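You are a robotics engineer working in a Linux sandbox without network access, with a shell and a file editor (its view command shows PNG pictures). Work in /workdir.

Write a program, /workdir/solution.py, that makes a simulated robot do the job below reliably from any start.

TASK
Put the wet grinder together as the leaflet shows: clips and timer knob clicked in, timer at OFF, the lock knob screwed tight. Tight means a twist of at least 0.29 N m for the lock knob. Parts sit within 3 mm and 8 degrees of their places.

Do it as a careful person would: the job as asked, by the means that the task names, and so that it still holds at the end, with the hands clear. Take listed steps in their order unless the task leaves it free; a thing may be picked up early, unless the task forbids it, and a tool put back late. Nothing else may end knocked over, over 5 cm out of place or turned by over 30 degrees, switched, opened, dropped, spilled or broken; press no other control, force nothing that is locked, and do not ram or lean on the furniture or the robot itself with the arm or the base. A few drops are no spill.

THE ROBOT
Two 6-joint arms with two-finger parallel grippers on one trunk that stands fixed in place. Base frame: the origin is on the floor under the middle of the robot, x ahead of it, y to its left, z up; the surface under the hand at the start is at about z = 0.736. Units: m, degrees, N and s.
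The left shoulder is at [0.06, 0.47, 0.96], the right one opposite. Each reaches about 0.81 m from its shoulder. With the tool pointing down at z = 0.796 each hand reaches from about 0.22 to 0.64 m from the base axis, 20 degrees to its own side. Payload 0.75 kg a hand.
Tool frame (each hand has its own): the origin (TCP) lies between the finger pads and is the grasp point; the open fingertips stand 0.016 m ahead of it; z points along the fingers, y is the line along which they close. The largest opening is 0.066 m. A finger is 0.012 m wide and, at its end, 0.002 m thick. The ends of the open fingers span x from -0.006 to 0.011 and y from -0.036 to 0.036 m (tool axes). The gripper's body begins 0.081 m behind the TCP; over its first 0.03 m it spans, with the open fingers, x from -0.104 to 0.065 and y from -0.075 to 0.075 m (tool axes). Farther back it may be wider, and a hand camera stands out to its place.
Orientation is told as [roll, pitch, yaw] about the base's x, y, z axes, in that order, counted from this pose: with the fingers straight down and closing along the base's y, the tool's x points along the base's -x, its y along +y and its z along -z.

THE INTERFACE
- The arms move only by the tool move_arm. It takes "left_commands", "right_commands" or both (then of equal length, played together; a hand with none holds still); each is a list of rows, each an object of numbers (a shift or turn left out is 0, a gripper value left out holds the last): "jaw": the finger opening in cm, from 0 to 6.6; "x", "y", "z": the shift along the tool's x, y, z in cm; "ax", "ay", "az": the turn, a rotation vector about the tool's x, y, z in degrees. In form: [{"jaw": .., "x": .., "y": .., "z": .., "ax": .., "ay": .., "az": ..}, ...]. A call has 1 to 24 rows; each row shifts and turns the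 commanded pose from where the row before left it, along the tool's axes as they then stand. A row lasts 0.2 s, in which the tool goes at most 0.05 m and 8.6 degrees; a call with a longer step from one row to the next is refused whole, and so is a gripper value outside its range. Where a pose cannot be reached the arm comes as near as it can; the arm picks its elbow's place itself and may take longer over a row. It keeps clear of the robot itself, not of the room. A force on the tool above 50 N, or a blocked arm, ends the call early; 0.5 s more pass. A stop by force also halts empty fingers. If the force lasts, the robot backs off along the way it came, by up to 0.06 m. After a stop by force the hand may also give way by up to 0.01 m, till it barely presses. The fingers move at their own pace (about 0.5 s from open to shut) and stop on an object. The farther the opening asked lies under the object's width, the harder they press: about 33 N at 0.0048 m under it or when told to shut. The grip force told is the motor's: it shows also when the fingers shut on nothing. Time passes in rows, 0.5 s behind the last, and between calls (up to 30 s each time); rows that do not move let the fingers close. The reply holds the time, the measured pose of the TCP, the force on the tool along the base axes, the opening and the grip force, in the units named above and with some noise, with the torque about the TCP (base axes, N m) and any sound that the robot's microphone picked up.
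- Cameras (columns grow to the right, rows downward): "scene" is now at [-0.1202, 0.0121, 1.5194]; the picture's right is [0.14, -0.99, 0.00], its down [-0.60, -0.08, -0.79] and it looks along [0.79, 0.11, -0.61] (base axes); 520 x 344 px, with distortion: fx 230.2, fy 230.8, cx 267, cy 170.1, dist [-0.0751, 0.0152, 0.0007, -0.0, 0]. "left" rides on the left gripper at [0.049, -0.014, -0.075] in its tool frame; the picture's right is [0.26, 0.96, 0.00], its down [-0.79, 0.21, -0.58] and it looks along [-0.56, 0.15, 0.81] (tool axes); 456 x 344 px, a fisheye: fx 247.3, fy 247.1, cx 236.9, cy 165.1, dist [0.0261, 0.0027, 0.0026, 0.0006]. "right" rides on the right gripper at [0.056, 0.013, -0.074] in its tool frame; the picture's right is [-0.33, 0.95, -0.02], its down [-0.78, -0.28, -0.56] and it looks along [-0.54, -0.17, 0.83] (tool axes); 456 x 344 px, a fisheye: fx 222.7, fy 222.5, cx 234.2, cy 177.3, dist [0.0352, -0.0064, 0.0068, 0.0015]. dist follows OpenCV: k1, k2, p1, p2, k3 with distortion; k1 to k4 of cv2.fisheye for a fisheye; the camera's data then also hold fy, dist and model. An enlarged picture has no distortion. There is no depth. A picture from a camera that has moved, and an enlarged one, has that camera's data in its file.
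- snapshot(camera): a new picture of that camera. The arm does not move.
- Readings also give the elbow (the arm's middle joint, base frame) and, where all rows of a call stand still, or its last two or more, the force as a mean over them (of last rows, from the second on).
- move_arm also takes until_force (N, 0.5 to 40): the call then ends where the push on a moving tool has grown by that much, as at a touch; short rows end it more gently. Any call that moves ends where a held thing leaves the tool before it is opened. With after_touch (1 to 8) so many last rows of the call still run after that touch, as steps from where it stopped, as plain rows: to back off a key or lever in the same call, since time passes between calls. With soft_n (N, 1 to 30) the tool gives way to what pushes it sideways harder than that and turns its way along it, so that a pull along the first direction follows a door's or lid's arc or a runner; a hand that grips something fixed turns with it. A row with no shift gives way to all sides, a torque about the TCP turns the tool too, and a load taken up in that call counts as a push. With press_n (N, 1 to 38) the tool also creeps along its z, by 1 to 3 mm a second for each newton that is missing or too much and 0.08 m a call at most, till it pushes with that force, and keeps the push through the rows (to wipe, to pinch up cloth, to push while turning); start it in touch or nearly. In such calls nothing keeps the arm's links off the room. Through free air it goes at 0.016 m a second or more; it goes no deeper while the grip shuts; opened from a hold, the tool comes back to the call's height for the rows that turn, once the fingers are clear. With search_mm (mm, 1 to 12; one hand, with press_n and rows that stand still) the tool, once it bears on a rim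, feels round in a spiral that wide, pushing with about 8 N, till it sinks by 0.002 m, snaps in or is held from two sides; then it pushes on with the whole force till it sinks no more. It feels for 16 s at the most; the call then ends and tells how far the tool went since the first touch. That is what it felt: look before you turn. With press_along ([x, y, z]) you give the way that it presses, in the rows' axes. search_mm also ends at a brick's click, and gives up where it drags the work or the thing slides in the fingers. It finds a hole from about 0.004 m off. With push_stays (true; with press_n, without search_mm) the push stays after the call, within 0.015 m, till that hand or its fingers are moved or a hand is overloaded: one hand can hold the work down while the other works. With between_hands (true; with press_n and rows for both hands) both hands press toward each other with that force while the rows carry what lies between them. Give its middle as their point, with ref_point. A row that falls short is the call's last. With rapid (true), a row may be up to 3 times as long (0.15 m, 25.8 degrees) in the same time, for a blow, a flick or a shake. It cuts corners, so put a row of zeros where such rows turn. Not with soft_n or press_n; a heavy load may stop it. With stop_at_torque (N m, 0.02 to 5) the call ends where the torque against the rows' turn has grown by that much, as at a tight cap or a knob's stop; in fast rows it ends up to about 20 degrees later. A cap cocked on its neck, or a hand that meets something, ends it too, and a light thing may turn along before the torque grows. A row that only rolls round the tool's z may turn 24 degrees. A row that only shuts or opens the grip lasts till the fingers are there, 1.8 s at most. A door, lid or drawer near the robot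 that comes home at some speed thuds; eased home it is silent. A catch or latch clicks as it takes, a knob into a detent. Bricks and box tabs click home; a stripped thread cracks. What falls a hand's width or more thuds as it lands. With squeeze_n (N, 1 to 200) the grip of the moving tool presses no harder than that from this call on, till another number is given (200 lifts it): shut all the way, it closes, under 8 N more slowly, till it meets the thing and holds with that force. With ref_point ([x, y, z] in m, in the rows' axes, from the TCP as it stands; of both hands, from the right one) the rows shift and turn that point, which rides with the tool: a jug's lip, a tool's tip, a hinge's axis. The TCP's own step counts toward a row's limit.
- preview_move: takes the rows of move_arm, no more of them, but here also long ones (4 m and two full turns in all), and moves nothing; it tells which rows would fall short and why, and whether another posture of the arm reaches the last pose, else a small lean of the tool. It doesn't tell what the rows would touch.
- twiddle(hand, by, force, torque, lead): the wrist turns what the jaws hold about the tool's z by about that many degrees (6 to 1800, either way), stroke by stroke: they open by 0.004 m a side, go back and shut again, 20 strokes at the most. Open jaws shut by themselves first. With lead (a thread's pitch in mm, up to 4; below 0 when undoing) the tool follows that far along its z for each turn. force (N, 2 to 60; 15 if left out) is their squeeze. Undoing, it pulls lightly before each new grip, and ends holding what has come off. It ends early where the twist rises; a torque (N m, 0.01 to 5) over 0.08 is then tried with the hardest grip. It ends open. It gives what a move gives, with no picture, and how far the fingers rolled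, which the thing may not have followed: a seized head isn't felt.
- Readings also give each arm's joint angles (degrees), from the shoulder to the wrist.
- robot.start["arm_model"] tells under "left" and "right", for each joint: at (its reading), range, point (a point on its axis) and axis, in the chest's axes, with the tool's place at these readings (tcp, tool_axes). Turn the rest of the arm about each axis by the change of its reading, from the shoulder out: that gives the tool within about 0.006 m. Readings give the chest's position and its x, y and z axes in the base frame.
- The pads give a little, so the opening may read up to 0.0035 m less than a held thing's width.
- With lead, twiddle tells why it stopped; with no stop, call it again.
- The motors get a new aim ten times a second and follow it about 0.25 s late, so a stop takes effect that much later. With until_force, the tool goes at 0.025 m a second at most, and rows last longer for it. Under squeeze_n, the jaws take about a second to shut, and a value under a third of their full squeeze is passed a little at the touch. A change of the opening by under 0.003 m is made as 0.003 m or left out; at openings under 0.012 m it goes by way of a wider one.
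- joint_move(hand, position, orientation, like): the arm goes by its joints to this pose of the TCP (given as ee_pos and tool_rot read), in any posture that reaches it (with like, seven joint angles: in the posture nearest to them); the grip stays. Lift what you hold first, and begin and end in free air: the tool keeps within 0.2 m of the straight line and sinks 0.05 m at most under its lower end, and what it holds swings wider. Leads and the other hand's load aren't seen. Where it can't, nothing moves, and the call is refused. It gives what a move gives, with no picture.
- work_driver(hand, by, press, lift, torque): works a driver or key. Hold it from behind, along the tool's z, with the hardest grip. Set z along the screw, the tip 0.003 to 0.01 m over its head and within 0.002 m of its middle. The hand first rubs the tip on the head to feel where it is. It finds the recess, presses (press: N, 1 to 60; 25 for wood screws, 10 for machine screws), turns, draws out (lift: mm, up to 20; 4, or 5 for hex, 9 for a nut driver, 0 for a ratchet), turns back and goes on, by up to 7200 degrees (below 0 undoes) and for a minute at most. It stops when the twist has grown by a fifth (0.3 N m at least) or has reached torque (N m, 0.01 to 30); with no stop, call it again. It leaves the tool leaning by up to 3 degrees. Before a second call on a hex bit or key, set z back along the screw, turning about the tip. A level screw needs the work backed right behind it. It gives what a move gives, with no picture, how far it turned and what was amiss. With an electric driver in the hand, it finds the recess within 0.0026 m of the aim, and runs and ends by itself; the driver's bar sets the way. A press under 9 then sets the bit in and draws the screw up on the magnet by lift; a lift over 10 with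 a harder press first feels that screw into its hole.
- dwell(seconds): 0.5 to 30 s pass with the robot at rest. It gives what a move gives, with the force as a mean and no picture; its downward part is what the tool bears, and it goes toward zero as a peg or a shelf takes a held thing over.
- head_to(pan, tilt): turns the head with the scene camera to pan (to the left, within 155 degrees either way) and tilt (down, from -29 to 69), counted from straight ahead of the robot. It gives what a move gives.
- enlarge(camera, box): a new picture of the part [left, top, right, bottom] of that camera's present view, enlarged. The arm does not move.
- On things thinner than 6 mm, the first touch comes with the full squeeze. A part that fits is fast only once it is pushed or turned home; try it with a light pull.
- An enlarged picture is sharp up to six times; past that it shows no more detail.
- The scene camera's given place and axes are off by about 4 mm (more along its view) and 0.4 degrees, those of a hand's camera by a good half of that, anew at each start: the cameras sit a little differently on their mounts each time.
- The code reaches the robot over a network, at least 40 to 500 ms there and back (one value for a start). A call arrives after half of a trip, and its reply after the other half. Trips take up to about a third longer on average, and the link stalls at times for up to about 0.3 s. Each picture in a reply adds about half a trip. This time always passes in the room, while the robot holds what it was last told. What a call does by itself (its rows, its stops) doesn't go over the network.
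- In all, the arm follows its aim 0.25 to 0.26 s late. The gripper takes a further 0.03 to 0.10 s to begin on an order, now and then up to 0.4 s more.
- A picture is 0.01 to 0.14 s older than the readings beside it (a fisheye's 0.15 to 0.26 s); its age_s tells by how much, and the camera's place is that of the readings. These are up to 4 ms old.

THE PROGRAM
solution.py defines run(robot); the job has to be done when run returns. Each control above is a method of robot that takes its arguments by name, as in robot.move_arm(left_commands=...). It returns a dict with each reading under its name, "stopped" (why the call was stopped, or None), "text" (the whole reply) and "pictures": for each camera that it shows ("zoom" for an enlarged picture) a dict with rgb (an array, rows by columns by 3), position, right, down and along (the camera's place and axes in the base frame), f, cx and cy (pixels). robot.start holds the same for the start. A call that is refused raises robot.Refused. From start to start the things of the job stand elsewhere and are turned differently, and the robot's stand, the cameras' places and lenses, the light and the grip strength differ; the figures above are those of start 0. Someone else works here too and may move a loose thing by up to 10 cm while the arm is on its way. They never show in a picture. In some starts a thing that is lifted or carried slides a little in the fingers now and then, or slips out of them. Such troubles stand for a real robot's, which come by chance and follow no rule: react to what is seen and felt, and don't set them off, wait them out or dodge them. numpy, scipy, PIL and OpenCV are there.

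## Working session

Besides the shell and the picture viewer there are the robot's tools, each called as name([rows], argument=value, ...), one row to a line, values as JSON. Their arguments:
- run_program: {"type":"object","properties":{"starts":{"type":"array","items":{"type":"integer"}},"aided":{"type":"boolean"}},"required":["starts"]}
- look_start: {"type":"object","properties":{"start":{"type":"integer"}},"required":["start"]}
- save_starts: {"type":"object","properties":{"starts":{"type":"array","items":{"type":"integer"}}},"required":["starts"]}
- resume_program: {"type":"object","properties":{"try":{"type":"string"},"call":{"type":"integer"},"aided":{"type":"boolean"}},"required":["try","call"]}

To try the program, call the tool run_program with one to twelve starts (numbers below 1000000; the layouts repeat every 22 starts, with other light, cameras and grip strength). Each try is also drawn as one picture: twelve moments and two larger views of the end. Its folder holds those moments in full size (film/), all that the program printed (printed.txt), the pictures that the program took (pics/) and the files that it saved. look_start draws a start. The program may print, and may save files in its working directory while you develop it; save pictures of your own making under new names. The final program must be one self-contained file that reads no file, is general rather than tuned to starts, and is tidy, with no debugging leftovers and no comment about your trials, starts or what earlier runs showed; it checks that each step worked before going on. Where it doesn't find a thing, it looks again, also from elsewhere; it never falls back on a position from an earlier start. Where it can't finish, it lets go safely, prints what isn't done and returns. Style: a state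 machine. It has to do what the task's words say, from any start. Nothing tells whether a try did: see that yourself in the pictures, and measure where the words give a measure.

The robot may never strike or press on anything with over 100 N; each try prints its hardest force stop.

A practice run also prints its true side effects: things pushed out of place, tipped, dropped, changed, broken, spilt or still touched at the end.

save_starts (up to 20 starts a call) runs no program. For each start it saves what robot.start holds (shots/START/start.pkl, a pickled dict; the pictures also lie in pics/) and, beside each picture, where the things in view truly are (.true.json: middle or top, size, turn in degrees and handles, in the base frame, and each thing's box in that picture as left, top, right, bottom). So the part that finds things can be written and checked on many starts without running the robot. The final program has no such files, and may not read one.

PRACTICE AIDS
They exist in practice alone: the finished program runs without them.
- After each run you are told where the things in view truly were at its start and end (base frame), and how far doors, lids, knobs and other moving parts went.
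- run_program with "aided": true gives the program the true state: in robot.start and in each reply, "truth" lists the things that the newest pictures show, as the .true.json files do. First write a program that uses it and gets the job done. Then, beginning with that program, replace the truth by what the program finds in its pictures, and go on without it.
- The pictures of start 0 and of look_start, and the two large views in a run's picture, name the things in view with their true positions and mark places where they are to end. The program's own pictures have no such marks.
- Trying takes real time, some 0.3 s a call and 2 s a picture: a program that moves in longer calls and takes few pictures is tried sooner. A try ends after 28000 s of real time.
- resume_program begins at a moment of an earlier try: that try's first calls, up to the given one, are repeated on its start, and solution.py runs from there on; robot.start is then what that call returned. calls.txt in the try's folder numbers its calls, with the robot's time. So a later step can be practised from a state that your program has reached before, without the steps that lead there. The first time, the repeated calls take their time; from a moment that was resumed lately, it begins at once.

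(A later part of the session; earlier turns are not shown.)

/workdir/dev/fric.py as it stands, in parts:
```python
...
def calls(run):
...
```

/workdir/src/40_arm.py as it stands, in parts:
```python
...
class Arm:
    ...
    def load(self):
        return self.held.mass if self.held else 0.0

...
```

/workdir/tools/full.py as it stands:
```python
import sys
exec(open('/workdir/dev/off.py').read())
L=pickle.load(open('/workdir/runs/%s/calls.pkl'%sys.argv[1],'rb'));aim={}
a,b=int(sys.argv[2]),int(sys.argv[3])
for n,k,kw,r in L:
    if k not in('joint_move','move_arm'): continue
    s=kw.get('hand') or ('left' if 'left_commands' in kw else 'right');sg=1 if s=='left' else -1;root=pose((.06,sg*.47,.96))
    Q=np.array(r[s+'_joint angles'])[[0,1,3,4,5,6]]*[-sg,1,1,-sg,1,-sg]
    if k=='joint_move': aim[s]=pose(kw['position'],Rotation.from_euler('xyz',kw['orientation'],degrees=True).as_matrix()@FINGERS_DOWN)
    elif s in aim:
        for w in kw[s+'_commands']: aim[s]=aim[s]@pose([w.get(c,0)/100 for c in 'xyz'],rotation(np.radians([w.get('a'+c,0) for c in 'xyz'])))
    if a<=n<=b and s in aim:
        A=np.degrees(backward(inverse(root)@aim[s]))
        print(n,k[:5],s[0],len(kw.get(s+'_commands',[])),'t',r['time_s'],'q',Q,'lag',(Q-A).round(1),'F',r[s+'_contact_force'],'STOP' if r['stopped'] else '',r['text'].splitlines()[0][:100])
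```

View /tmp/m.jpg

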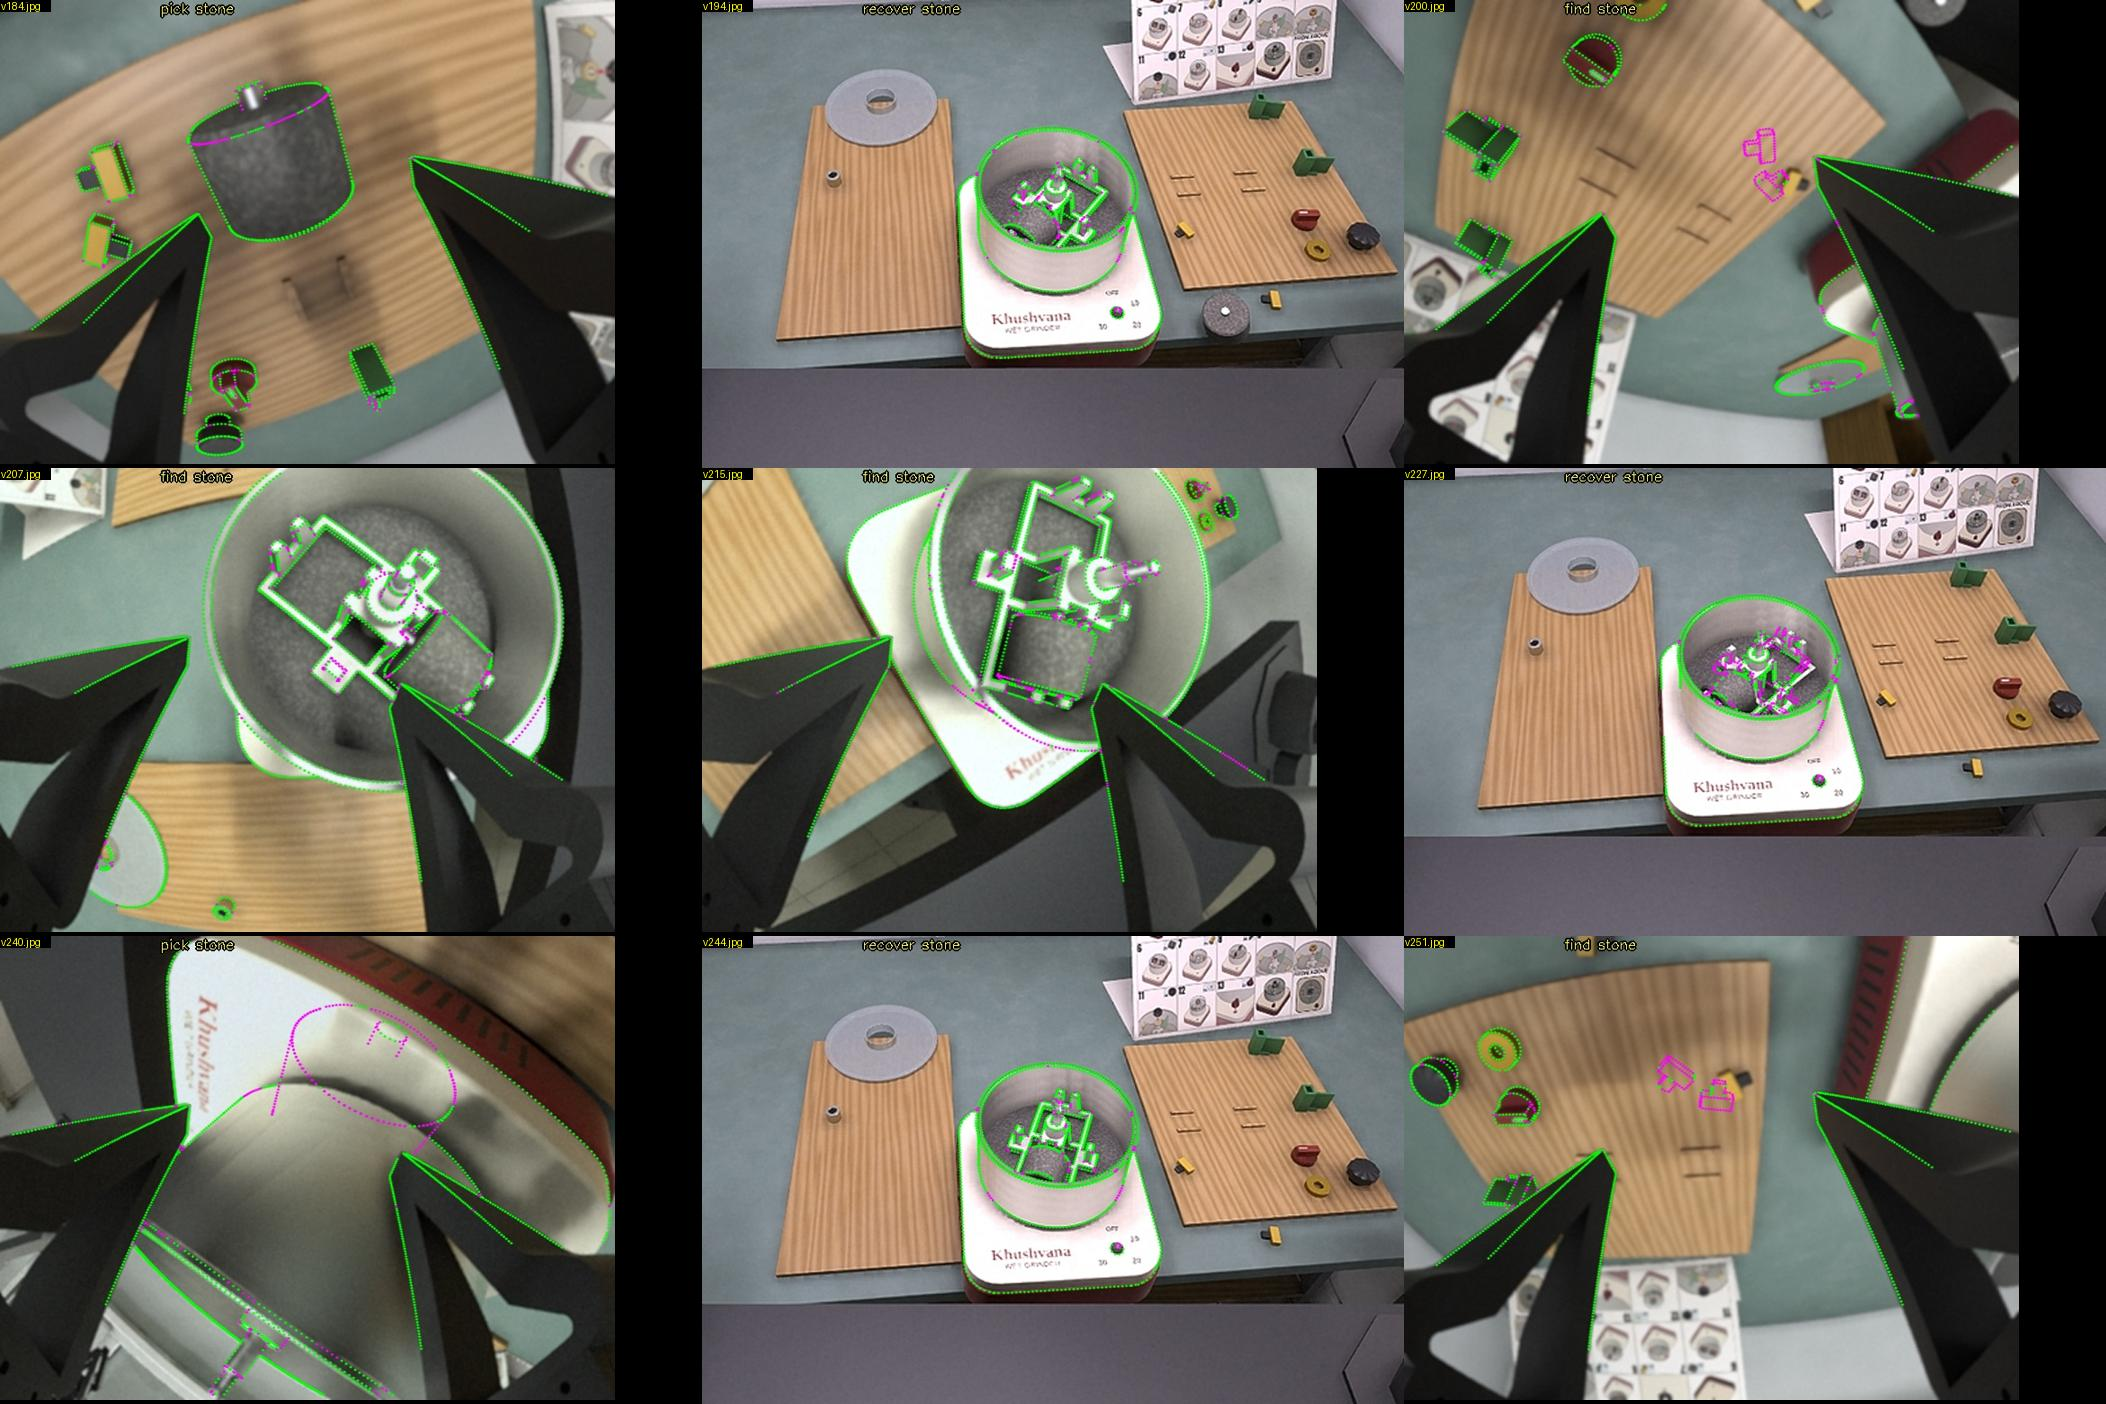

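```bash
cd /workdir && python tools/full.py 074_start107 196 228 | cut -c1-250; python - <<'EOF'
import pickle,re
C=pickle.load(open('/workdir/runs/074_start107/calls.pkl','rb'))
for i in range(185,300):
    s=str(C[i])
    h=re.findall(r'heard.{0,60}',s)
    if h: print(i,h)
print(str(C[188])[-900:])
EOF
grep -h "slipped out" runs/0[5-7]*/log.txt | sed 's/.*TROUBLE//' | sort | uniq -c; grep -l "slipped out" runs/0[5-7]*/log.txt; cat src/60_planner.py
```

```text
199 move_ r 11 t 401.0 q [  4.6   0.5 117.5   8.3  57.3 -61.2] lag [ 0.3 -0.1  0.1 -0.3  0.1  0.5] F [-1.0, 0.2, 6.7]  time_s: 401.0
204 move_ r 12 t 407.4 q [  9.9 -31.6 115.2  -1.6  96.8   8.3] lag [-0.2  0.8 -0.   0.1  0.  -0.5] F [11.2, 0.1, 4.4]  time_s: 407.4
205 joint r 0 t 408.3 q [  9.7 -31.6 115.2  -1.3  96.8   8.2] lag [-0.1 -0.3  0.1 -0.   0.1 -0.2] F [-1.6, 1.4, 3.8]  time_s: 408.3
206 move_ l 17 t 412.4 q [ -53.2   33.7   55.9   -8.6   61.3 -128.8] lag [0.  0.2 1.1 0.3 0.1 0.4] F [-9.7, 14.2, -2.5]  time_s: 412.4
213 move_ l 24 t 430.1 q [-55.5  22.9  74.6  -4.2  52.   43.6] lag [-0.1  2.3  0.6  0.4 -0.1 -0.8] F [13.0, -18.1, 3.5]  time_s: 430.1
214 move_ l 17 t 434.2 q [-56.7  15.9  86.3  -1.9  45.9 157.1] lag [ 0.   2.1  0.6  0.1 -0.3 -0.2] F [9.2, -12.4, -0.4]  time_s: 434.2
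221 move_ l 24 t 459.9 q [-51.6  23.7  77.5 -17.4  61.6  -4.1] lag [-0.2  0.3  0.9  0.5 -0.3  0.3] F [-12.4, 13.7, -4.6]  time_s: 459.9
222 move_ l 23 t 465.2 q [ -45.7   29.5   76.5  -34.2   65.8 -133.6] lag [ 1.3 -4.3 -1.3 -0.6  0.6  0.7] F [14.7, 4.9, 45.5]  time_s: 465.2
223 move_ l 1 t 466.0 q [ -45.6   29.5   76.5  -34.2   65.6 -133.6] lag [ 1.4 -4.3 -1.3 -0.6  0.4  0.7] F [12.1, 6.5, 43.8]  time_s: 466.0
224 joint l 0 t 467.0 q [ -45.6   29.3   76.6  -34.1   65.6 -133.6] lag [ 0.1  1.   0.4  0.  -0.   0.1] F [-3.3, 4.2, 1.3]  time_s: 467.0
225 move_ l 18 t 471.3 q [-10.9 -31.4 115.8   3.5  93.9 -13. ] lag [ 0.3  1.1 -0.2 -0.2 -0.1  0.2] F [9.6, -3.8, 5.1]  time_s: 471.3
226 joint l 0 t 472.1 q [-11.1 -31.4 115.9   3.5  93.8 -13.1] lag [ 0.2  0.3  0.3 -0.1  0.1  0.1] F [1.4, 1.1, 3.8]  time_s: 472.1
228 move_ r 14 t 485.9 q [51.7 31.7 63.2 -1.4 86.5 17.5] lag [-0.   0.2 -0.2  0.   0.5 -0. ] F [1.9, 1.7, 6.0]  time_s: 485.9
t_force': [-1.7, 0.6, -1.8], 'left_moment': [-0.08, -0.05, 0.0], 'left_gripper_width': 0.0316, 'left_grip_force': 0.0, 'left_joint angles': [11.3, -32.0, 0.0, 116.5, -3.6, 93.6, 13.1], 'left_elbow': [-0.046, 0.491, 1.2459], 'right_ee_pos': [0.5201, -0.3126, 0.908], 'right_tool_rot': [-1.9, -5.9, -82.2], 'right_contact_force': [2.9, 0.4, 1.4], 'right_moment': [-0.12, 0.38, -0.05], 'right_gripper_width': 0.0, 'right_grip_force': 24.5, 'right_joint angles': [21.1, 31.5, 0.0, 73.6, -5.4, 78.1, 104.6], 'right_elbow': [0.2541, -0.3949, 1.185], "right joints allow a turn about the tool's z of": [70.0, -280.0], 'chest position': [-0.0, -0.0, 0.9599], 'chest axes': [[1.0, 0.0, 0.0], [0.0, 1.0, 0.0], [0.0, 0.0, 1.0]], 'head pan, tilt': [0.0, 47.0], 'stops so far': '1, the hardest at 50 N', 'stopped in row 5 (right hand)': 'the held thing left the tool; the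 commanded pose is now the measured one'})
      3  the drum has slipped out of the fingers
      1  the stone has slipped out of the fingers
      1  the washer has slipped out of the fingers
runs/056_start13/log.txt
runs/060_start46/log.txt
runs/073_start84/log.txt
runs/074_start107/log.txt


# ---------------------------------------------------------------- planning holds and ways

PICK_GAP, RELEASE_GAP = 14 * MM, 7 * MM  # how much wider than a part the fingers open
HOVER = 35 * MM
ANY = (-np.inf, np.inf)
LEDGE = [pose(R=rot_z(a * DEG)) @ place(-133, 0, BASE_TOP + 27.9) for a in (-24, -12, 0, 12)]  # for a stone, beside the drum


def distances(points, obstacles, limit):
    low, high = (f(points.reshape(-1, 3), axis=0) for f in (np.min, np.max))
    near = [body for body in obstacles
            if np.linalg.norm(body.middle - np.clip(body.middle, low, high)) < 1.1 * body.shape.reach + limit]
    return np.min([np.full(points.shape[:-1], limit)] + [body.distance(points, limit) for body in near], axis=0)


def strain(arm, poses, care, shoulder=ANY):
    """How awkward hand poses are for an arm whose shoulder should stay in a range; infinite where it does not reach them.

    The more care a heavy load or a fine fit needs, the more a stretched elbow counts.
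    """
    q = arm.joints(poses)
    _, _, elbow, roll, pitch, spin = np.moveaxis(np.abs(q) / DEG, -1, 0)
    cost = ((0.12 + care) * (np.maximum(56 - elbow, 0) / 10) ** 2 + (np.maximum(47 - elbow, 0) / 9) ** 2
            + 0.2 * (roll / 70) ** 2 + 0.2 * (np.maximum(28 - pitch, 0) / 8) ** 2 + 0.25 * (spin / 140) ** 4)
    cost = cost + np.minimum(0.6 * np.abs(q[..., 1] - np.clip(q[..., 1], *shoulder)) / DEG, 5)
    return np.where(leeway(q) > 1.5 * DEG, cost, np.inf)


def crowding(arm, T, opening, obstacles, most=5 * MM, every=1):
    """How tight it is around the hand in a pose; infinite where it does not fit."""
    points, need = (values[::every] for values in arm.cloud(min(opening, WIDEST)))
    gaps = distances(apply(T, points), obstacles, 2 * most)
    for shaft in [apply(inverse(T), body.point(SHAFT)) for body in obstacles if body.name == "base"]:
        gaps, need = np.r_[gaps, arm.palm.shape.distance(shaft).min() - 3 * MM], np.r_[need, most]
    room = min((gaps / np.minimum(need, most)).min(), gaps.min() / MM)
    return 1.5 * (2 - room) ** 3 + 100 * max(0.7 - room, 0) ** 2 if gaps.min() > -0.5 * most else np.inf


def stop_short(arm, T, opening, obstacles, slack, berth=5 * MM, every=1):
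    """The cost of the lack of room around a pose, and how far over it, up to a slack, the hand best stops."""
    best = (np.inf, 0.0)
    for height in np.arange(slack, -MM, -5 * MM):
        cost = crowding(arm, shifted(T, height * UP), opening, obstacles, berth, every)
        best = min(best, (cost + 400 * height, height))
        if cost >= best[0]:
            break
    return best


class Options:
    """The poses in which a hand can hold a part that stands somewhere, by hold and by like turn of the part.

    Each of the helps is a cost, a spin of the cradle and a motion that brings the hand where the arm reaches better.
    """
    slack = 0.0  # how much higher the hand may stay where room is short

    def __init__(self, arm, part, where, grips, widths, extra, rise, obstacles, helps=(), shoulder=ANY):
        care = part.mass
        if part.name == "clip" and np.allclose(where, part.seat.world):
            care, where, obstacles = 1.0, part.goal, [body for body in obstacles if body.name != "stone"]
        self.arm, self.widths, self.obstacles, self.berth = arm, widths, obstacles, part.kind.berth
        self.poses = (where @ part.sized(part.kind.alike))[None] @ grips[:, None]
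        slant = self.poses[..., 2, 1]
        self.cost = np.where((self.poses[..., 2, 2] < 0.05) & (np.abs(slant) < 0.6), extra[:, None] + (slant / 0.3) ** 2, np.inf)
        fair = np.isfinite(self.cost)
        helps = [(0, 0, np.eye(4)), *helps]
        costs = [cost + sum(strain(arm, pose(z * UP) @ motion @ self.poses[fair], care, shoulder) for z in (0, rise))
                 for cost, _, motion in helps]
        self.spins = np.zeros(fair.shape)
        self.spins[fair] = np.array([spin for _, spin, _ in helps])[np.argmin(costs, axis=0)]
        self.cost[fair] += np.min(costs, axis=0)
        self.crowding, self.checks = np.zeros(fair.shape), np.zeros(fair.shape, int)

    def spin(self, hold):
        return self.spins[hold, self.cost[hold].argmin()]

    def best(self, hold=None):
        """The cost, the hold and the pose of the best option; the room is checked only as far as is needed."""
        while True:
            h = self.cost.min(1).argmin() if hold is None else hold
            index = h, self.cost[h].argmin()
            if self.checks[index] == 2 or np.isinf(self.cost[index]):
                return self.cost[index], h, self.poses[index]
            every = 1 if self.checks[index] else 11
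            cost = stop_short(self.arm, self.poses[index], self.widths[h], self.obstacles, self.slack, self.berth, every)[0]
            self.cost[index] += cost - self.crowding[index]
            self.crowding[index], self.checks[index] = cost, self.checks[index] + 1

    def favour(self, other, weight):
        """Prefers, for each hold, the poses in which the wrist stands as in the other's best."""
        best = other.poses[range(len(other.cost)), other.cost.argmin(1)]
        self.cost += weight * ((self.arm.joints(self.poses) - self.arm.joints(best[:, None]))[..., [3, 5]] ** 2).sum(-1)

    def shun(self, hands):
        """Makes the poses dearer in which the hand is turned as in one of these."""
        for hand in hands:
            self.cost += 2 * ((self.poses[..., :3, :3] * hand[:3, :3]).sum((-1, -2)) > 1 + 2 * np.cos(20 * DEG))

    def by_hold(self):
        return np.array([self.best(h)[0] for h in range(len(self.cost))])


class Plan:
    """Which arm takes a part in which hold, where it sets it down on the way, and how far the cradle is spun for it."""

    def __init__(self, cost, arm, part, hold, hand, stopover=None, spin=0.0):
        self.cost, self.arm, self.part, self.stopover, self.spin = cost, arm, part, stopover, spin
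        self.width = part.kind.holds[hold].width * part.scale
        self.seat, self.hand, self.grip = part.seat, hand, inverse(part.world) @ hand

    def over(self, height):
        """The hand's pose at a height over its hold on the part as that now stands."""
        return self.arm.above(self.part.world @ self.grip, height)

    def turned(self, angle):
        """The same plan with the hand farther round the part's axis."""
        plan = copy.copy(self)
        plan.grip = pose(R=rot_z(angle)) @ self.grip
        plan.hand = self.part.world @ plan.grip
        return plan


class Planner:
    def __init__(self, scene):
        self.scene = scene
        self.uneven = []  # places on the boards where nothing should be set down
        self.failed = []  # plans that did not work out
        self.fouling = {}  # by arm and kind: how near the hand comes to the part itself in each hold

    def rise(self, part):
        """How high over its seat a part is free to move sideways."""
        bottom = apply(part.seat.world, part.cloud())[:, 2].min()
        rim = self.scene.drum.point(self.scene.drum.shape.top * UP)[2] if "cradle" in (part.name, part.kind.on) else 0
        return max(part.entry, rim - bottom) + 10 * MM

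    def options(self, arm, part, where, gap, rise, extra, helps=(), shoulder=ANY):
        grips = self.grips(part, part.kind.holds)
        widths = [hold.width * part.scale + gap for hold in part.kind.holds]
        if (arm, part.kind) not in self.fouling:
            self.fouling[arm, part.kind] = np.array([crowding(arm, part.world @ T, width - gap + PICK_GAP, [part], 2.5 * MM)
                                                     for T, width in zip(grips, widths)])
        return Options(arm, part, where, grips, widths, extra + self.fouling[arm, part.kind], rise,
                       self.scene.obstacles(part), helps, shoulder)

    @staticmethod
    def shoulder_ranges(arm, part, point):
        """The shoulder's angles for taking a part at a point and for setting it down. It may not lift a stone far out."""
        if part.name != "stone":
            return ANY, ANY
        angle = np.clip(arm.joints(tool_pose(point, heading_of(point - arm.root[:3, 3]), 22 * DEG))[1], 28 * DEG, 47 * DEG)
        return (-np.inf, angle), (angle, np.inf)

    @staticmethod
    def grips(part, holds):
        grips = part.sized([hold.T for hold in holds])
        grips[:, :3, 3] += (part.scale - 1) * grips[:, :3, :3] @ FINGERTIP
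        return grips

    def spins(self, part):
        angles = np.arange(-180, 180, 15) * DEG if part.kind.on == "cradle" else []
        return [(1 + 0.5 * abs(angle), angle, about(self.scene.base.at, rot_z(angle))) for angle in angles]

    def plan(self, part):
        """The easiest way to bring a part to its seat."""
        arms, own = self.scene.arms, np.array([hold.cost for hold in part.kind.holds])
        if part.mass > HEAVY:
            arms = [min(arms, key=lambda arm: np.linalg.norm(part.at - arm.shoulder.at))]
        take, seat, lower, plans = {}, {}, {}, []
        for arm in arms:
            higher, lower[arm] = self.shoulder_ranges(arm, part, part.at)
            take[arm] = self.options(arm, part, part.world, PICK_GAP, HOVER, 0 * own, [(3, 0, arm.leaning(part.at, 12 * DEG))], higher)
            take[arm].shun([plan.hand for plan in self.failed if plan.arm is arm and plan.part is part])
            options = self.options(arm, part, part.seat.world, RELEASE_GAP, part.entry + 7 * MM, own, self.spins(part), lower[arm])
            options.slack = part.kind.slack
            seat[arm] = options.by_hold()
            take[arm].favour(options, 0.4 * (part.mass > HEAVY))
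            costs = take[arm].by_hold() + seat[arm]
            h = costs.argmin()
            plans.append(Plan(costs[h], arm, part, *take[arm].best(h)[1:], spin=options.spin(h)))
        best, detour = min(plans, key=lambda plan: plan.cost), 5.0
        if best.cost > detour + min(costs.min() for costs in seat.values()):
            legs = []
            for where in self.stopovers(part):
                down = [self.options(arm, part, where, RELEASE_GAP, HOVER, take[arm].cost.min(1) + detour, (), lower[arm])
                        for arm in arms if np.isfinite(take[arm].cost).any()]
                up = [self.options(arm, part, where, PICK_GAP, HOVER, seat[arm], (), self.shoulder_ranges(arm, part, where[:3, 3])[0])
                      for arm in arms if np.isfinite(seat[arm]).any()]
                legs += [(a.cost.min() + b.cost.min(), a, b, where) for a in down for b in up
                         if a.cost.min() + b.cost.min() < best.cost]
            for bound, down, up, where in sorted(legs, key=lambda leg: leg[0]):
                if bound > best.cost - 0.5:
                    break
                if down.cost.min() + up.best()[0] < best.cost and down.best()[0] + up.best()[0] < best.cost:
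                    best = Plan(down.best()[0] + up.best()[0], down.arm, part, *take[down.arm].best(down.best()[1])[1:], where)
        return best

    def stopovers(self, part):
        """Free places on the boards, the base and the fitted cover where a part can lie for a new hold."""
        scene, base = self.scene, self.scene.base
        radius = np.linalg.norm(part.shape.half[:2])
        top = base.shape.solids[0].corners
        middle, half = (top.max(0) + top.min(0)) / 2, np.ptp(top, axis=0) / 2 - radius - 6 * MM
        rim = [middle + half * (x, y, 0) for s in (-1, 1) for t in np.linspace(-0.85, 0.85, 7) for x, y in ((s, t), (t, s))]
        rim += list(0.06 * Round.spokes(1, 0.7))
        spots = scene.ground(np.vstack([base.point(rim), GRID[::3, ::3].reshape(-1, 3)]), part)
        foot = radius * (0.65 if part.name == "stone" else 1) + 4 * MM
        around = scene.ground(spots[:, None] + foot * Round.spokes(1, 0.7), part, -3 * MM)
        free = distances(spots + 8 * MM * UP, scene.known(part, base), 0.1) > radius + 8 * MM
        free &= (np.ptp(around[..., 2], axis=1) < MM) & (spots[:, 2] > scene.table.at[2] + MM)
        for point in self.uneven + [base.at, scene.drum.at]:
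            free &= np.linalg.norm((spots - point)[:, :2], axis=1) > radius + 0.07
        free &= np.linalg.norm(spots - base.point(MM * np.array(STUB)), axis=1) > radius + 8 * MM
        free |= (around[..., 2] > base.point(0.17 * UP)[2]).all(1)
        far = np.max([np.linalg.norm((spots - arm.root[:3, 3])[:, :2], axis=1) for arm in scene.arms], axis=0)
        on_base = np.arange(len(spots)) < len(rim)
        chosen, free = list(np.flatnonzero(free & on_base)), free & ~on_base
        for _ in range(16):
            if free.any():
                chosen.append(np.where(free, far, np.inf).argmin())
                free &= np.linalg.norm(spots - spots[chosen[-1]], axis=1) > 0.03
        rest = part.kind.rests[1 if part.name == "clip" else 0]
        ledge = [T for T in base.world @ base.sized(LEDGE) if distances(T[:3, 3], scene.known(part, base, scene.drum), 0.1) > radius]
        return ledge * (part.name == "stone") + [part.resting(spots[k], rot_z(yaw * DEG) @ rest)
                                                 for k in chosen for yaw in np.arange(0, part.kind.period(rest), 20)]

    def settings(self, arm, where, rise):
        """The options for setting down the held part as it now lies in the hand."""
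        return Options(arm, arm.held, where, arm.hand.seen_from(arm.held)[None], [arm.width + RELEASE_GAP], np.zeros(1),
                       rise, self.scene.obstacles(arm.held), [(4, 0, arm.leaning(where[:3, 3], 4 * DEG))],
                       (arm.q[1], np.inf) if arm.spent else ANY)

    def placing(self, arm, where, rise, like=None):
        """The best pose of the hand, or the one like a given pose, for setting down the held part at a place, if there is one."""
        options = self.settings(arm, where, rise)
        options.slack = arm.held.kind.slack
        if like is not None:
            likeness = (options.poses[..., :3, :3] * like[:3, :3]).sum((-1, -2))
            options.cost[likeness < likeness.max()] = np.inf
        cost, _, T = options.best()
        return T if cost < np.inf else None

    def resting_place(self, arm):
        """The free place where the held part is most easily set down, if there is one."""
        places = [(self.settings(arm, where, HOVER), where) for where in self.stopovers(arm.held)]
        best = (np.inf, None)
        for options, where in sorted(places, key=lambda place: place[0].cost.min()):
            if options.cost.min() < best[0] and options.best()[0] < best[0]:
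                best = (options.best()[0], where)
        return best[1]

    def pressing(self, part, busy):
        """The plan for pressing on a part with the shut fingertips."""
        presses, plans = CLIP_PRESSES if part.name == "clip" else KNOB_PRESSES, []
        helps = [(0.4 * cost, spin, motion) for cost, spin, motion in self.spins(part) if not self.scene.helper]
        for arm in (arm for arm in self.scene.arms if arm is not self.scene.helper):
            extra = np.array([press.cost for press in presses]) + 0.5 * (arm is not busy)
            options = Options(arm, part, part.world, self.grips(part, presses), 0 * extra, extra, 10 * MM,
                              self.scene.obstacles(part), helps)
            cost, h, T = options.best()
            plans.append(Plan(cost, arm, part, 0, T, spin=options.spin(h)))
        return self.cheapest(plans, f"no hand can press the {part.name}")

    def steadying(self, arm, stone):
        """The pose in which shut fingertips rest on a stone's outer end, leaning away from the other hand."""
        outward = unit((stone.at - self.scene.cradle.at) * FLAT)
        R = rotation(25 * DEG * np.cross(UP, outward)) @ rot_z(heading_of(outward) - arm.sign * np.pi / 2) @ FINGERS_DOWN
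        return pose(stone.at + stone.scale * (14 * outward + 28 * UP) * MM - R @ FINGERTIP, R)

    @staticmethod
    def cheapest(plans, complaint):
        best = min(plans, key=lambda plan: plan.cost)
        if np.isinf(best.cost):
            raise Trouble(complaint)
        return best

    # drawing things nearer

    def base_shift(self, worth):
        """The straight shift that brings the base nearest to the arms, clear of all else, if it gains enough reach."""
        scene, base = self.scene, self.scene.base
        foot = base.shape.solids[1]
        outline = foot.surface(0.02)
        outline = outline[(outline[:, 2] < 2 * MM) & (foot.distance(outline + 0.02 * UP) > -MM)]
        outline = base.point(np.vstack([outline + z * UP for z in (-0.04, 0.005, 0.015, 0.04)]))
        shifts = np.array([(x, y, 0) for x in np.arange(0, -0.2, -0.005) for y in np.arange(-0.08, 0.081, 0.005)])
        length, moved = np.linalg.norm(shifts, axis=1), outline + shifts[:, None]
        overhang = (np.polyval(scene.front, moved[..., 1]) - moved[..., 0]).max(1)
        left, right = (np.linalg.norm((base.at + shifts - arm.root[:3, 3])[:, :2], axis=1) for arm in scene.arms)
        cost = (np.maximum(right, 0.53) + 1.5 * np.maximum(right, 0.6) + 0.4 * np.maximum(left, 0.53)
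                + np.maximum(left, 0.6) + 3 * np.maximum(left, 0.62) + 0.1 * length + 1.2 * np.maximum(overhang, 0))
        free = (overhang < 40 * MM) & (moved[..., 0].min(1) > 0.205) & (cost < cost[length.argmin()] - worth) & (length > 9 * MM)
        needs = [(other, other.distance(outline, (3 if other in scene.boards else 8) * MM).min() - MM)
                 for other in scene.boards + scene.known(base)]
        for shift in shifts[free][np.argsort(cost[free])]:
            if all(other.distance(outline + share * shift, 8 * MM).min() > need
                   for share in np.linspace(1, 0, 12) for other, need in needs):
                return shift
        return None

    def pulling(self, shift, busy):
        """The plan for taking the base by its shaft so as to shift it, if an arm reaches."""
        base, plans = self.scene.base, []
        for arm in self.scene.arms:
            own = np.array([hold.cost for hold in base.kind.holds]) + 0.3 * (arm is not busy)
            options = self.options(arm, base, base.world, 2 * PICK_GAP, HOVER, own)
            options.cost += 4 * (1 - (options.poses[..., :3, 1] @ unit(shift)) ** 2)
            options.cost += 2 * (arm.joints(options.poses)[..., 5] / (100 * DEG)) ** 4
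            cost, h, T = options.best()
            plans += [Plan(cost, arm, base, h, T)] * int(cost < np.inf)
        return min(plans, key=lambda plan: plan.cost, default=None)

    @staticmethod
    def towing(arm, step):
        """Postures that draw the fingertips along a step.

        The hand swings round them, so that waist and wrist do the work and shoulder and elbow stand still.
        """
        T, shoulder, postures = arm.hand.world, arm.shoulder.at * FLAT, []
        tip, wrist = apply(T, np.array([FINGERTIP, -WRIST * UP])) * FLAT
        reach, hand = np.linalg.norm(wrist - shoulder), np.linalg.norm(wrist - tip)
        side = np.sign(np.cross(shoulder - tip, wrist - tip)[2])
        for share in eased(int(np.linalg.norm(step) / (4 * MM)) + 3):
            inward = shoulder - tip - share * step
            cos = (inward @ inward + hand ** 2 - reach ** 2) / (2 * np.linalg.norm(inward) * hand)
            turn = heading_of(inward) + side * np.arccos(np.clip(cos, -1, 1)) - heading_of(wrist - tip)
            q = arm.joints(shifted(about(tip, rot_z(turn)) @ T, share * step))
            if not -0.35 < cos < 1 or leeway(q) < 0:
                break
            postures.append(np.r_[q[0], arm.q[1:3], q[3:]])
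        return np.array(postures)

    def skimming(self, arm):
        """Postures in which the elbow raises the held part a little, it is towed nearer as far as there is room, and set down."""
        part, obstacles, bend = arm.held, self.scene.obstacles(arm.held), np.eye(6)[2] * DEG
        points = np.vstack([apply(part.seen_from(arm.hand), part.cloud()), arm.cloud(arm.width)[0][::3]])

        def room(q):
            return distances(apply(arm.pose_at(q), points), obstacles, 10 * MM).min()

        way = [arm.q - bend, arm.q - 2.5 * bend]
        for q in self.towing(arm, 0.1 * unit((arm.shoulder.at - part.at) * FLAT)):
            if room(q - 2.5 * bend) < 5 * MM:
                break
            way.append(q - 2.5 * bend)
        while room(way[-1]) > 0 and leeway(way[-1]) > -3 * DEG:
            way.append(way[-1] + 0.4 * bend)
        return np.array(way)

    # turning things on the shaft

    @staticmethod
    def arc(arm, T, hub, angle):
        """How a hand that holds something as in T best turns it about the vertical: a cost, where it starts, how far it gets."""
        step = np.copysign(5 * DEG, angle)
        ring = np.array([about(hub, rot_z(k * step)) for k in range(144)]) @ T
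        costs = strain(arm, ring, 0)
        costs[1:][np.abs(np.diff(arm.joints(ring), axis=0)).max(1) > 15 * DEG] = np.inf
        for count in range(min(int(angle / step) + 1, 60), 0, -1):
            worst = np.lib.stride_tricks.sliding_window_view(costs, count + 1).max(1)
            if worst.min() < 0.75:
                return worst.min(), ring[worst.argmin()], step * min(angle / step, count)
        return np.inf, T, 0.0

    def stroke(self, part, angle, busy):
        """The plan for taking a part that sits on the shaft so as to turn it by as much of an angle as can be."""
        plans = []
        for arm in self.scene.arms:
            options = self.options(arm, part, part.world, PICK_GAP, 0, np.array([hold.cost for hold in part.kind.holds]))
            for h in np.unique(options.poses[:, 0, 2, 0].round(1), return_index=True)[1]:
                cost, T, spin = self.arc(arm, options.poses[h, 0], part.at, angle)
                cost += part.kind.holds[h].cost + 0.5 * (arm is not busy) + 2 * abs(angle) / max(abs(spin), DEG)
                cost += crowding(arm, T, options.widths[h], self.scene.obstacles()) + strain(arm, shifted(T, HOVER * UP), 0)
                plans.append(Plan(cost, arm, part, h, T, spin=spin))
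        return self.cheapest(plans, f"no hand can turn the {part.name}")

    # ways through free air

    @staticmethod
    def ladder(arm, q, ceiling):
        """Postures that raise the hand step by step, drawing it in where the arm does not reach."""
        rungs, T = [q], arm.pose_at(q)
        while T[2, 3] < ceiling:
            T = arm.above(T, 15 * MM)
            for _ in range(12):
                q = arm.joints(T)
                if q[4] >= min(18 * DEG, rungs[0][4]) and abs(q[3] - rungs[-1][3]) < 15 * DEG:
                    break
                T = pose(T[:3, 3], arm.pose_at(np.r_[q[:3], rungs[-1][3:]])[:3, :3])
            if leeway(q) < -2 * DEG:
                break
            rungs.append(q)
        return np.array(rungs)

    @staticmethod
    def paced(corners, pace):
        """Postures, one for each row, along a line of postures, with a rest at its peak for the shoulder to get there."""
        corners = np.vstack([np.linspace(a, b, int(np.abs(b - a).max() / 0.1) + 2)[:-1]
                             for a, b in zip(corners, corners[1:])] + [corners[-1:]])
        poses = [forward(q)[0] for q in corners]
        steps = np.array([difference(b, a) for a, b in zip(poses, poses[1:])])
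        rows = np.max([np.linalg.norm(steps[:, :3], axis=1) / 0.042, np.linalg.norm(steps[:, 3:], axis=1) / (7.8 * DEG),
                       np.abs(np.diff(corners, axis=0)).max(1) / (14 * DEG)], axis=0) / pace
        way = np.r_[0, np.cumsum(rows + 1e-6)]
        peak = (corners[:, 1] + corners[:, 2] / 2).argmin()
        stations = np.sort(np.r_[eased(int(way[-1]) + 3) * way[-1], [way[peak]] * 4 * int(0.01 < way[peak] < way[-1] - 0.01)])
        return np.array([np.interp(stations, way, joint) for joint in corners.T]).T

    def route(self, arm, goal, jaw, lift):
        """Postures that raise the hand by at least the lift and lead it, with what it holds, over everything to a pose."""
        widths = np.linspace(arm.width, min(jaw, WIDEST), int(abs(jaw - arm.width) / 0.025 + 1.8))
        points, obstacles = np.vstack([arm.cloud(width)[0][::3] for width in widths]), self.scene.obstacles(arm.held)
        if arm.held:
            points = np.vstack([points, apply(arm.held.seen_from(arm.hand), arm.held.cloud())])
        if leeway(arm.joints(goal)) < -2 * DEG:
            raise Trouble(f"the {arm.side} arm does not reach that far")
        ladders = [self.ladder(arm, q, self.scene.table.at[2] + 0.36) for q in (arm.q, arm.joints(goal))]
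        heights = [np.array([arm.pose_at(q)[2, 3] for q in ladder]) for ladder in ladders]
        best = (-np.inf, 0, 0)
        for level in np.arange(min(h[0] for h in heights), max(h[-1] for h in heights) + 0.02, 0.02):
            i, j = (min((h < max(level, h[0] + least)).sum(), len(h) - 1) for h, least in zip(heights, (lift, 0)))
            corners = self.crossing(arm, ladders[0][i], ladders[1][j])
            way = np.vstack([np.linspace(a, b, int(np.abs((b - a) * [3, 3, 2, 1, 1, 0.5]).max() / 0.1) + 2)
                             for a, b in zip(corners, corners[1:])])
            need = (30 if len(corners) > 2 and arm.load < LIGHT else 17 + 1.5 * arm.load) * MM  # a quick, stretched arm sinks
            room = min(distances(apply(arm.pose_at(self.levelled(arm, q, goal)), points), obstacles, need).min() for q in way)
            best = max(best, (room - need - 0.01 * level, i, j))
            if room >= min(need, 0.1 * np.abs(corners[-1] - corners[0]).max() - 2 * MM):
                break
        _, i, j = best
        corners = np.vstack([ladders[0][:i], self.crossing(arm, ladders[0][i], ladders[1][j]), ladders[1][:j][::-1]])
        return np.array([self.levelled(arm, q, goal) for q in self.paced(corners, 0.55 if arm.load > LIGHT else 1.0)])

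    @staticmethod
    def crossing(arm, a, b):
        """The corners of the way between two postures.

        Where it is stretched, the arm first goes up in shoulder and elbow, then down in both.
        """
        if min(a[2], b[2]) > arm.stretched - 3 * DEG * (arm.load < LIGHT):
            return np.array([a, b])
        foot = a + (b - a) * np.clip((a[2] - arm.stretched) / (a[2] - b[2] + 1e-9), 0, 1)
        start, end = (foot, b) if b[2] < a[2] else (a, foot)
        top = (end if b[2] < a[2] else start).copy()
        top[1:3] = np.minimum(start, end)[1:3] - 0.6 * DEG * (arm.load > LIGHT and not arm.spent)
        top[4] = min(top[4] + ((end if b[2] < a[2] else start) - top).sum(), HIGHEST[4])
        return np.array([a, start, top, end, b])

    @staticmethod
    def levelled(arm, q, goal):
        """The posture with the wrist set so that the hand leans as much as at its goal and a heavy load stays level."""
        if arm.load < HEAVY:
            return q
        T = arm.pose_at(q)
        upright = rotation(np.cross(T[:3, :3] @ goal[2, :3], UP))
        return np.r_[q[:3], arm.joints(about(apply(T, -WRIST * UP), upright) @ T)[3:]]
```

```bash
cd /workdir && sed -n 120,199p src/20_models.py; grep -n "class Part" -A62 src/30_vision.py; cat dev/dbg.py
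```

```text
def wiper_holds():
    """Holds on the sides of a wiper's socket and, less firm, on its front and back above the blade."""
    return [h for across in (0, 180) for h in holds((0, 0, 34), 20, 50, across=across, depth=9)] + [
        Hold((0, -s * a / 12, 39), 16.2, a, 90 * s, depth=3, cost=2) for a in range(-50, 51, 10) for s in (-1, 1)]


CLIP_PRESSES = [Hold((np.clip(a, -3, 3), 0, 27.6), 0, a, depth=3, cost=(a / 4) ** 2) for a in range(-8, 9, 2)]
KNOB_PRESSES = [Hold((0, 0, 31), 0, a, across, depth=3) for a in range(-40, 41, 10) for across in range(0, 360, 30)]


def turns(count, about_axis=rot_z):
    return [pose(R=about_axis(2 * np.pi * k / count)) for k in range(count)]


def place(x, y, z, yaw=0):
    return pose(np.array([x, y, z]) * MM, rot_z(yaw * DEG))


class Kind:
    """What is known of a kind of part before it is seen.

    alike: turns that leave it unchanged; rests: its other ways of lying; on, seats: where it belongs;
    entry: the height (mm) over its seat at which it first meets what takes it;
    slack: the height (mm) from which it slides home by itself;
    proud: how high (mm) it may stand before it is pressed or screwed home; mass: in kg;
    tint: the share of it that surely shows in its colour, which is small where it mirrors its surroundings;
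    berth: the room (mm) that the gripper's body needs around it while it handles the part.
    """

    def __init__(self, name, shape, colour, alike, grips=(), on=None, seats=(), entry=0.0, rests=(), slack=0.0, proud=0.0,
                 mass=0.02, tint=0.4, berth=5.0):
        self.name, self.shape, self.colour, self.alike = name, shape, colour, np.array(alike)
        self.holds, self.on, self.seats, self.entry, self.mass = list(grips), on, seats, entry * MM, mass
        self.rests, self.slack, self.proud, self.tint = [np.eye(3)] + list(rests), slack * MM, proud, tint
        self.berth = berth * MM

    def period(self, rest):
        """The turn about the vertical, in degrees, after which it lies as before."""
        return next(a for a in (10, 180, 360) if np.isclose(rest @ self.alike[:, :3, :3], rot_z(a * DEG) @ rest).all((1, 2)).any())


def ring(name, colour, radius, height, level, grip, rests=(), **more):
    return Kind(name, ring_shape(radius, height), colour, turns(36) + [about(height / 2 * MM * UP, rot_x(np.pi)) @ T for T in turns(36)],
                holds((0, 0, grip), 2 * radius, 60 if not rests else 90), "base", [place(0, 0, level)],
                SHAFT_TIP - level, rests, **more)


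def catalogue():
    """The kinds of parts in the order of the leaflet."""
    sideways = [rot_x(np.pi / 2), rot_x(-np.pi / 2)]
    return [
        Kind("base", base_shape(), "white", turns(1), 
             [h for a in range(0, 360, 15) for h in holds((0, 0, BASE_TOP + 18), 11.2, 70, across=a, depth=14)], mass=2.5),
        ring("coupling", "dark", 25.6, 11.5, BASE_TOP, 8.0),
        Kind("drum", drum_shape(), "grey", turns(36), holds((0, 0, 41), 23.8, 40, 2.5, depth=10), "base",
             [place(0, 0, 93.3)], SHAFT_TIP - 93.3, mass=1.4),
        ring("collar", "blue", 11.5, 9.5, 141, 7.5),
        Kind("cradle", cradle_shape(), "white", turns(2),
             [h for a in range(0, 180, 10) for h in holds((0, 0, 55), 25.2, 50, across=a, depth=7)], "base",
             [place(0, 0, 114.1, 90)], SHAFT_TIP - 150.5, mass=0.1),
        Kind("stone", stone_shape(), "grey", [a @ b for a in turns(2) for b in turns(90, rot_x)],
             holds((0, 0, 0), 55.8, 27, 3, depth=7), "cradle", [place(44.2, 0, 20), place(-44.2, 0, 20, 180)], 29,
             slack=10, mass=0.42),
        Kind("clip", clip_shape(), "yellow", turns(2), clip_holds(), "cradle",
             [place(73, 0, 26.4), place(-73, 0, 26.4, 180)], 12, [ACROSS, rot_x(np.pi)], proud=4.5),
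        Kind("wiper", wiper_shape(), "green", turns(1), wiper_holds(), "cradle",
             [place(0, 45.2, 6.9, 90), place(0, -45.2, 6.9, -90)], 26, sideways + [rot_y(-np.pi / 2)], 10),
        ring("sleeve", "grey", 10.5, 19.2, 177.3, 12, [ACROSS], tint=0.18),
        ring("washer", "yellow", 16.2, 8.6, 196.5, 7.2),
        Kind("lock knob", lock_shape(), "dark", turns(36), holds((0, 0, 20), 39.2, 45, depth=7), "base",
             [place(0, 0, 205.1)], SHAFT_TIP - 205.1, proud=9),
        Kind("cover", cover_shape(), "white", turns(36), holds((0, 0, 18.5), 54.3, 50, depth=7), "base",
             [place(0, 0, 175)], 48, mass=0.1, tint=0.3),
        Kind("timer knob", timer_shape(), "red", turns(1),
             [h for a in (0, 180) for h in holds((0, 0, 19), 10.6, 60, across=a)]
             + [h for a in (90, 270) for h in holds((0, 0, 19), 31, 60, across=a, cost=0.5)], "base",
             [place(STUB[0], STUB[1], BASE_TOP + 2.4)], 7, proud=4.5, berth=12),
    ]
71:class Part(Body):
72-    def __init__(self, kind):
73-        super().__init__(kind.shape)
74-        self.kind, self.name, self.mass = kind, kind.name, kind.mass
75-        self.found = self.handled = self.fast = self.lost_at_seat = False
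76-        self.done = kind.name == "base"
77-        self.seat = None
78-        self.last_seen = []
79-
80-    def lose(self):
81-        self.found, self.last_seen = self.done, [self.at] + self.last_seen[:3]
82-        self.lost_at_seat |= bool(self.seat) and np.linalg.norm((self.at - self.seat.at) * FLAT) < 0.03
83-
84-    def offset(self, place):
85-        """The twist that takes a place to the part, in the axes of the place's parent."""
86-        T = self.seen_from(place.parent) @ self.sized(self.kind.alike)
87-        return difference(T[(T[:, :3, :3] * place.T[:3, :3]).sum((1, 2)).argmax()], place.T)
88-
89-    def seated(self):
90-        """Whether it is in its place, though perhaps not yet pressed or screwed home."""
91-        play = 8 if self.name == "drum" else 3.5
92-        return bool(self.seat) and (np.abs(self.offset(self.seat)) < spread((play, play, max(play, self.kind.proud + 0.5)), 6)).all()
93-
94-    @property
95-    def goal(self):
96-        """The pose in which it is best put into its seat."""
97-        return self.seat.world @ ALLOWANCES.get(self.name, np.eye(4))
98-
99-    @property
100-    def entry(self):
101-        return self.kind.entry * self.scale
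102-
103-    def cloud(self):
104-        return self.shape.cloud(float(np.clip(self.shape.reach / 14, 2 * MM, 12 * MM))) * self.scale
105-
106-    def resting(self, spot, R):
107-        """Its pose when it lies, turned by R, with its middle over a spot of the ground."""
108-        p = spot - R @ self.shape.middle * self.scale
109-        p[2] = spot[2] - (self.cloud() @ R[2]).min()
110-        return pose(p, R)
111-
112-
113-def camera_pose(picture):
114-    u, _, vt = np.linalg.svd(np.array([picture["right"], picture["down"], picture["along"]]).T)
115-    return pose(picture["position"], u @ vt)
116-
117-
118-def doubled(normals):
119-    x, y = normals[..., 0], normals[..., 1]
120-    return np.stack([x * x - y * y, 2 * x * y], -1)
121-
122-
123-def sample(image, uv):
124-    flat = np.asarray(uv, np.float32).reshape(-1, 2)
125-    grid = np.resize(flat, (len(flat) // 512 + 1, 512, 2))
126-    values = cv2.remap(image, grid, None, cv2.INTER_LINEAR, borderMode=cv2.BORDER_REPLICATE)
127-    return values.reshape(-1, *image.shape[2:])[:len(flat)].reshape(uv.shape[:-1] + image.shape[2:])
128-
129-
130-class View:
131-    """A picture with its lens and the frame of its camera."""
132-
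133-    def __init__(self, picture, camera):
class Proxy:
    def __init__(s,robot): s.r=robot;s.n=0;s.t=0;s.truth=None;s.log=[]
    def __getstate__(s): return dict(n=s.n,t=s.t,truth=None,log=[])
    def __setstate__(s,d): s.__dict__.update(d)
    def __getattr__(s,k):
        a=getattr(s.__dict__['r'],k)
        if k in('start','Refused'): return a
        def f(**kw):
            s.n+=1;r=a(**kw);s.t=r.get('time_s',s.t)
            if r.get('pictures'): s.truth=r.get('truth')
            s.log.append((s.n,k,kw,{x:y for x,y in r.items() if x!='pictures'}))
            x=[l for l in r['text'].splitlines() if any(w in l.lower() for w in('sound','heard','click','thud','crack'))]
            if x: note('SOUND',x)
            return r
        return f
PX=None;LOGF=None;NP=[0];JOB=None
def note(*w):
    print('%d %.0fs'%(PX.n,PX.t),*[np.round(x,1 if np.abs(x).max()>.9 else 3).tolist() if isinstance(x,(np.ndarray,float)) else x for x in w],file=LOGF,flush=True)
_ob=Belief.observe
def _observe(self,view,bodies,others,*a,**k):
    m=_ob(self,view,bodies,others,*a,**k);p=JOB.todo[0] if JOB.todo else None
    cv2.imwrite('v%03d.jpg'%PX.n,overlay(view,list(m)+(JOB.arm.fingers if JOB.arm else []),others,label=' '*22+'%s %s'%(JOB.now,p and p.name)))
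    pickle.dump(dict(lens={k:v for k,v in vars(view).items() if k in('focus','centre','lens','dist')},cam=view.camera.world,scale=self.scale,truth=PX.truth,state=JOB.now,side=JOB.arm and JOB.arm.side,hand=JOB.arm and JOB.arm.hand.world,width=JOB.arm and JOB.arm.width,
        bodies=[(JOB.scene.parts.index(b),b.name,b.world,getattr(b.parent,'name','grip'),m[b].score if b in m else None) for b in bodies]),open('w%03d.pkl'%PX.n,'wb'))
    s=' '.join('%s:%.2f/%d'%(b.name[:4],x.score,x.count) for b,x in m.items() if b in(p,JOB.scene.base,JOB.scene.cradle) or x.score<.4)
    e=''
    for b in m:
        T=[b.middle-t['centre'] for t in PX.truth or [] if TRUE.get(t['name'])==b.name]
        if T and b in(p,JOB.scene.base): e+=' %s%s'%(b.name[:4],(min(T,key=np.linalg.norm)*1000).round(1).tolist())
    note('  look',len(m),s,e);return m
Belief.observe=_observe
class Done(Exception): pass
def tr(name,near):
    return min([t for t in PX.truth if TRUE.get(t['name'])==name],key=lambda t:np.linalg.norm(near-t['centre']))
def save(self,name):
    class Pk(pickle.Pickler):
        def persistent_id(s,o):
            if isinstance(o,type) and globals().get(o.__name__) is o and o.__module__==Job.__module__: return o.__name__
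            return SHAPES.get(id(o))
    with open('ck_%03d_%s_%s.pkl'%(PX.n,self.now,name.split()[0]),'wb') as f: Pk(f).dump(self)
def _step(self,state):
    self.now=state.__name__;name=self.todo[0].name if self.todo else '-'
    note('==',self.now,name,'cpu %.0f mem %d'%(time.process_time(),__import__('resource').getrusage(0).ru_maxrss>>10))
    save(self,name)
    if STOP(self.now,name): raise Done
    try: return state()
    except Trouble as t: note('TROUBLE',t);raise
Job.step=_step
View.__getstate__=lambda s:{k:v for k,v in vars(s).items() if k not in('rgb','tone','fields','raw')}
KINDS=catalogue();catalogue=lambda:KINDS
SHAPES={**{id(k):('kind',i) for i,k in enumerate(KINDS)},**{id(k.shape):('shape',i) for i,k in enumerate(KINDS)},**{id(v):('finger',i) for i,v in FINGERS.items()}}
STOP=lambda state,part:False
RESUME=None;AFTER=None
def unpickle(path):
    class Up(pickle.Unpickler):
        def persistent_load(s,i): return globals()[i] if isinstance(i,str) else FINGERS[i[1]] if i[0]=='finger' else KINDS[i[1]] if i[0]=='kind' else KINDS[i[1]].shape
    J=Up(open(path,'rb')).load();J.planner.fouling={}
    if hasattr(J,'upright') and not hasattr(J,'drag'):
        J.stage=J.choose;J.drag=12.;J.rounds=J.presses=0;J.bearing=J.upright;J.scene.sides={a:J.scene.table.at+(.57,a.sign*.29,0) for a in J.arms}
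        for p in J.scene.parts: p.done=p not in J.todo;p.fast=False
        for a in J.arms: a.snapped=False;J.scene.eyes[a].palette=Palette()
    return J
def run(robot):
    global PX,LOGF,JOB
    LOGF=open('log.txt','w')
    try:
        if RESUME and robot.start.get('time_s',1)>0:
            JOB=unpickle(RESUME);PX=JOB.robot;PX.r=robot
            AFTER(JOB) if AFTER else JOB.run(getattr(JOB,JOB.now))
        else:
            pickle.dump(robot.start,open('start.pkl','wb'));PX=Proxy(robot);JOB=Job(PX);JOB.run()
    except Done: pass
    except Exception: print(traceback.format_exc()[-900:])
    save(JOB,'END');pickle.dump(PX.log,open('calls.pkl','wb'));print('left:',[p.name for p in JOB.todo][:1])
Arm.spent=False;Part.handled=False;Planner.failed=[]
Part.lost_at_seat=False;Job.retries=0
Scene.helper=None
Job.catches=0
```

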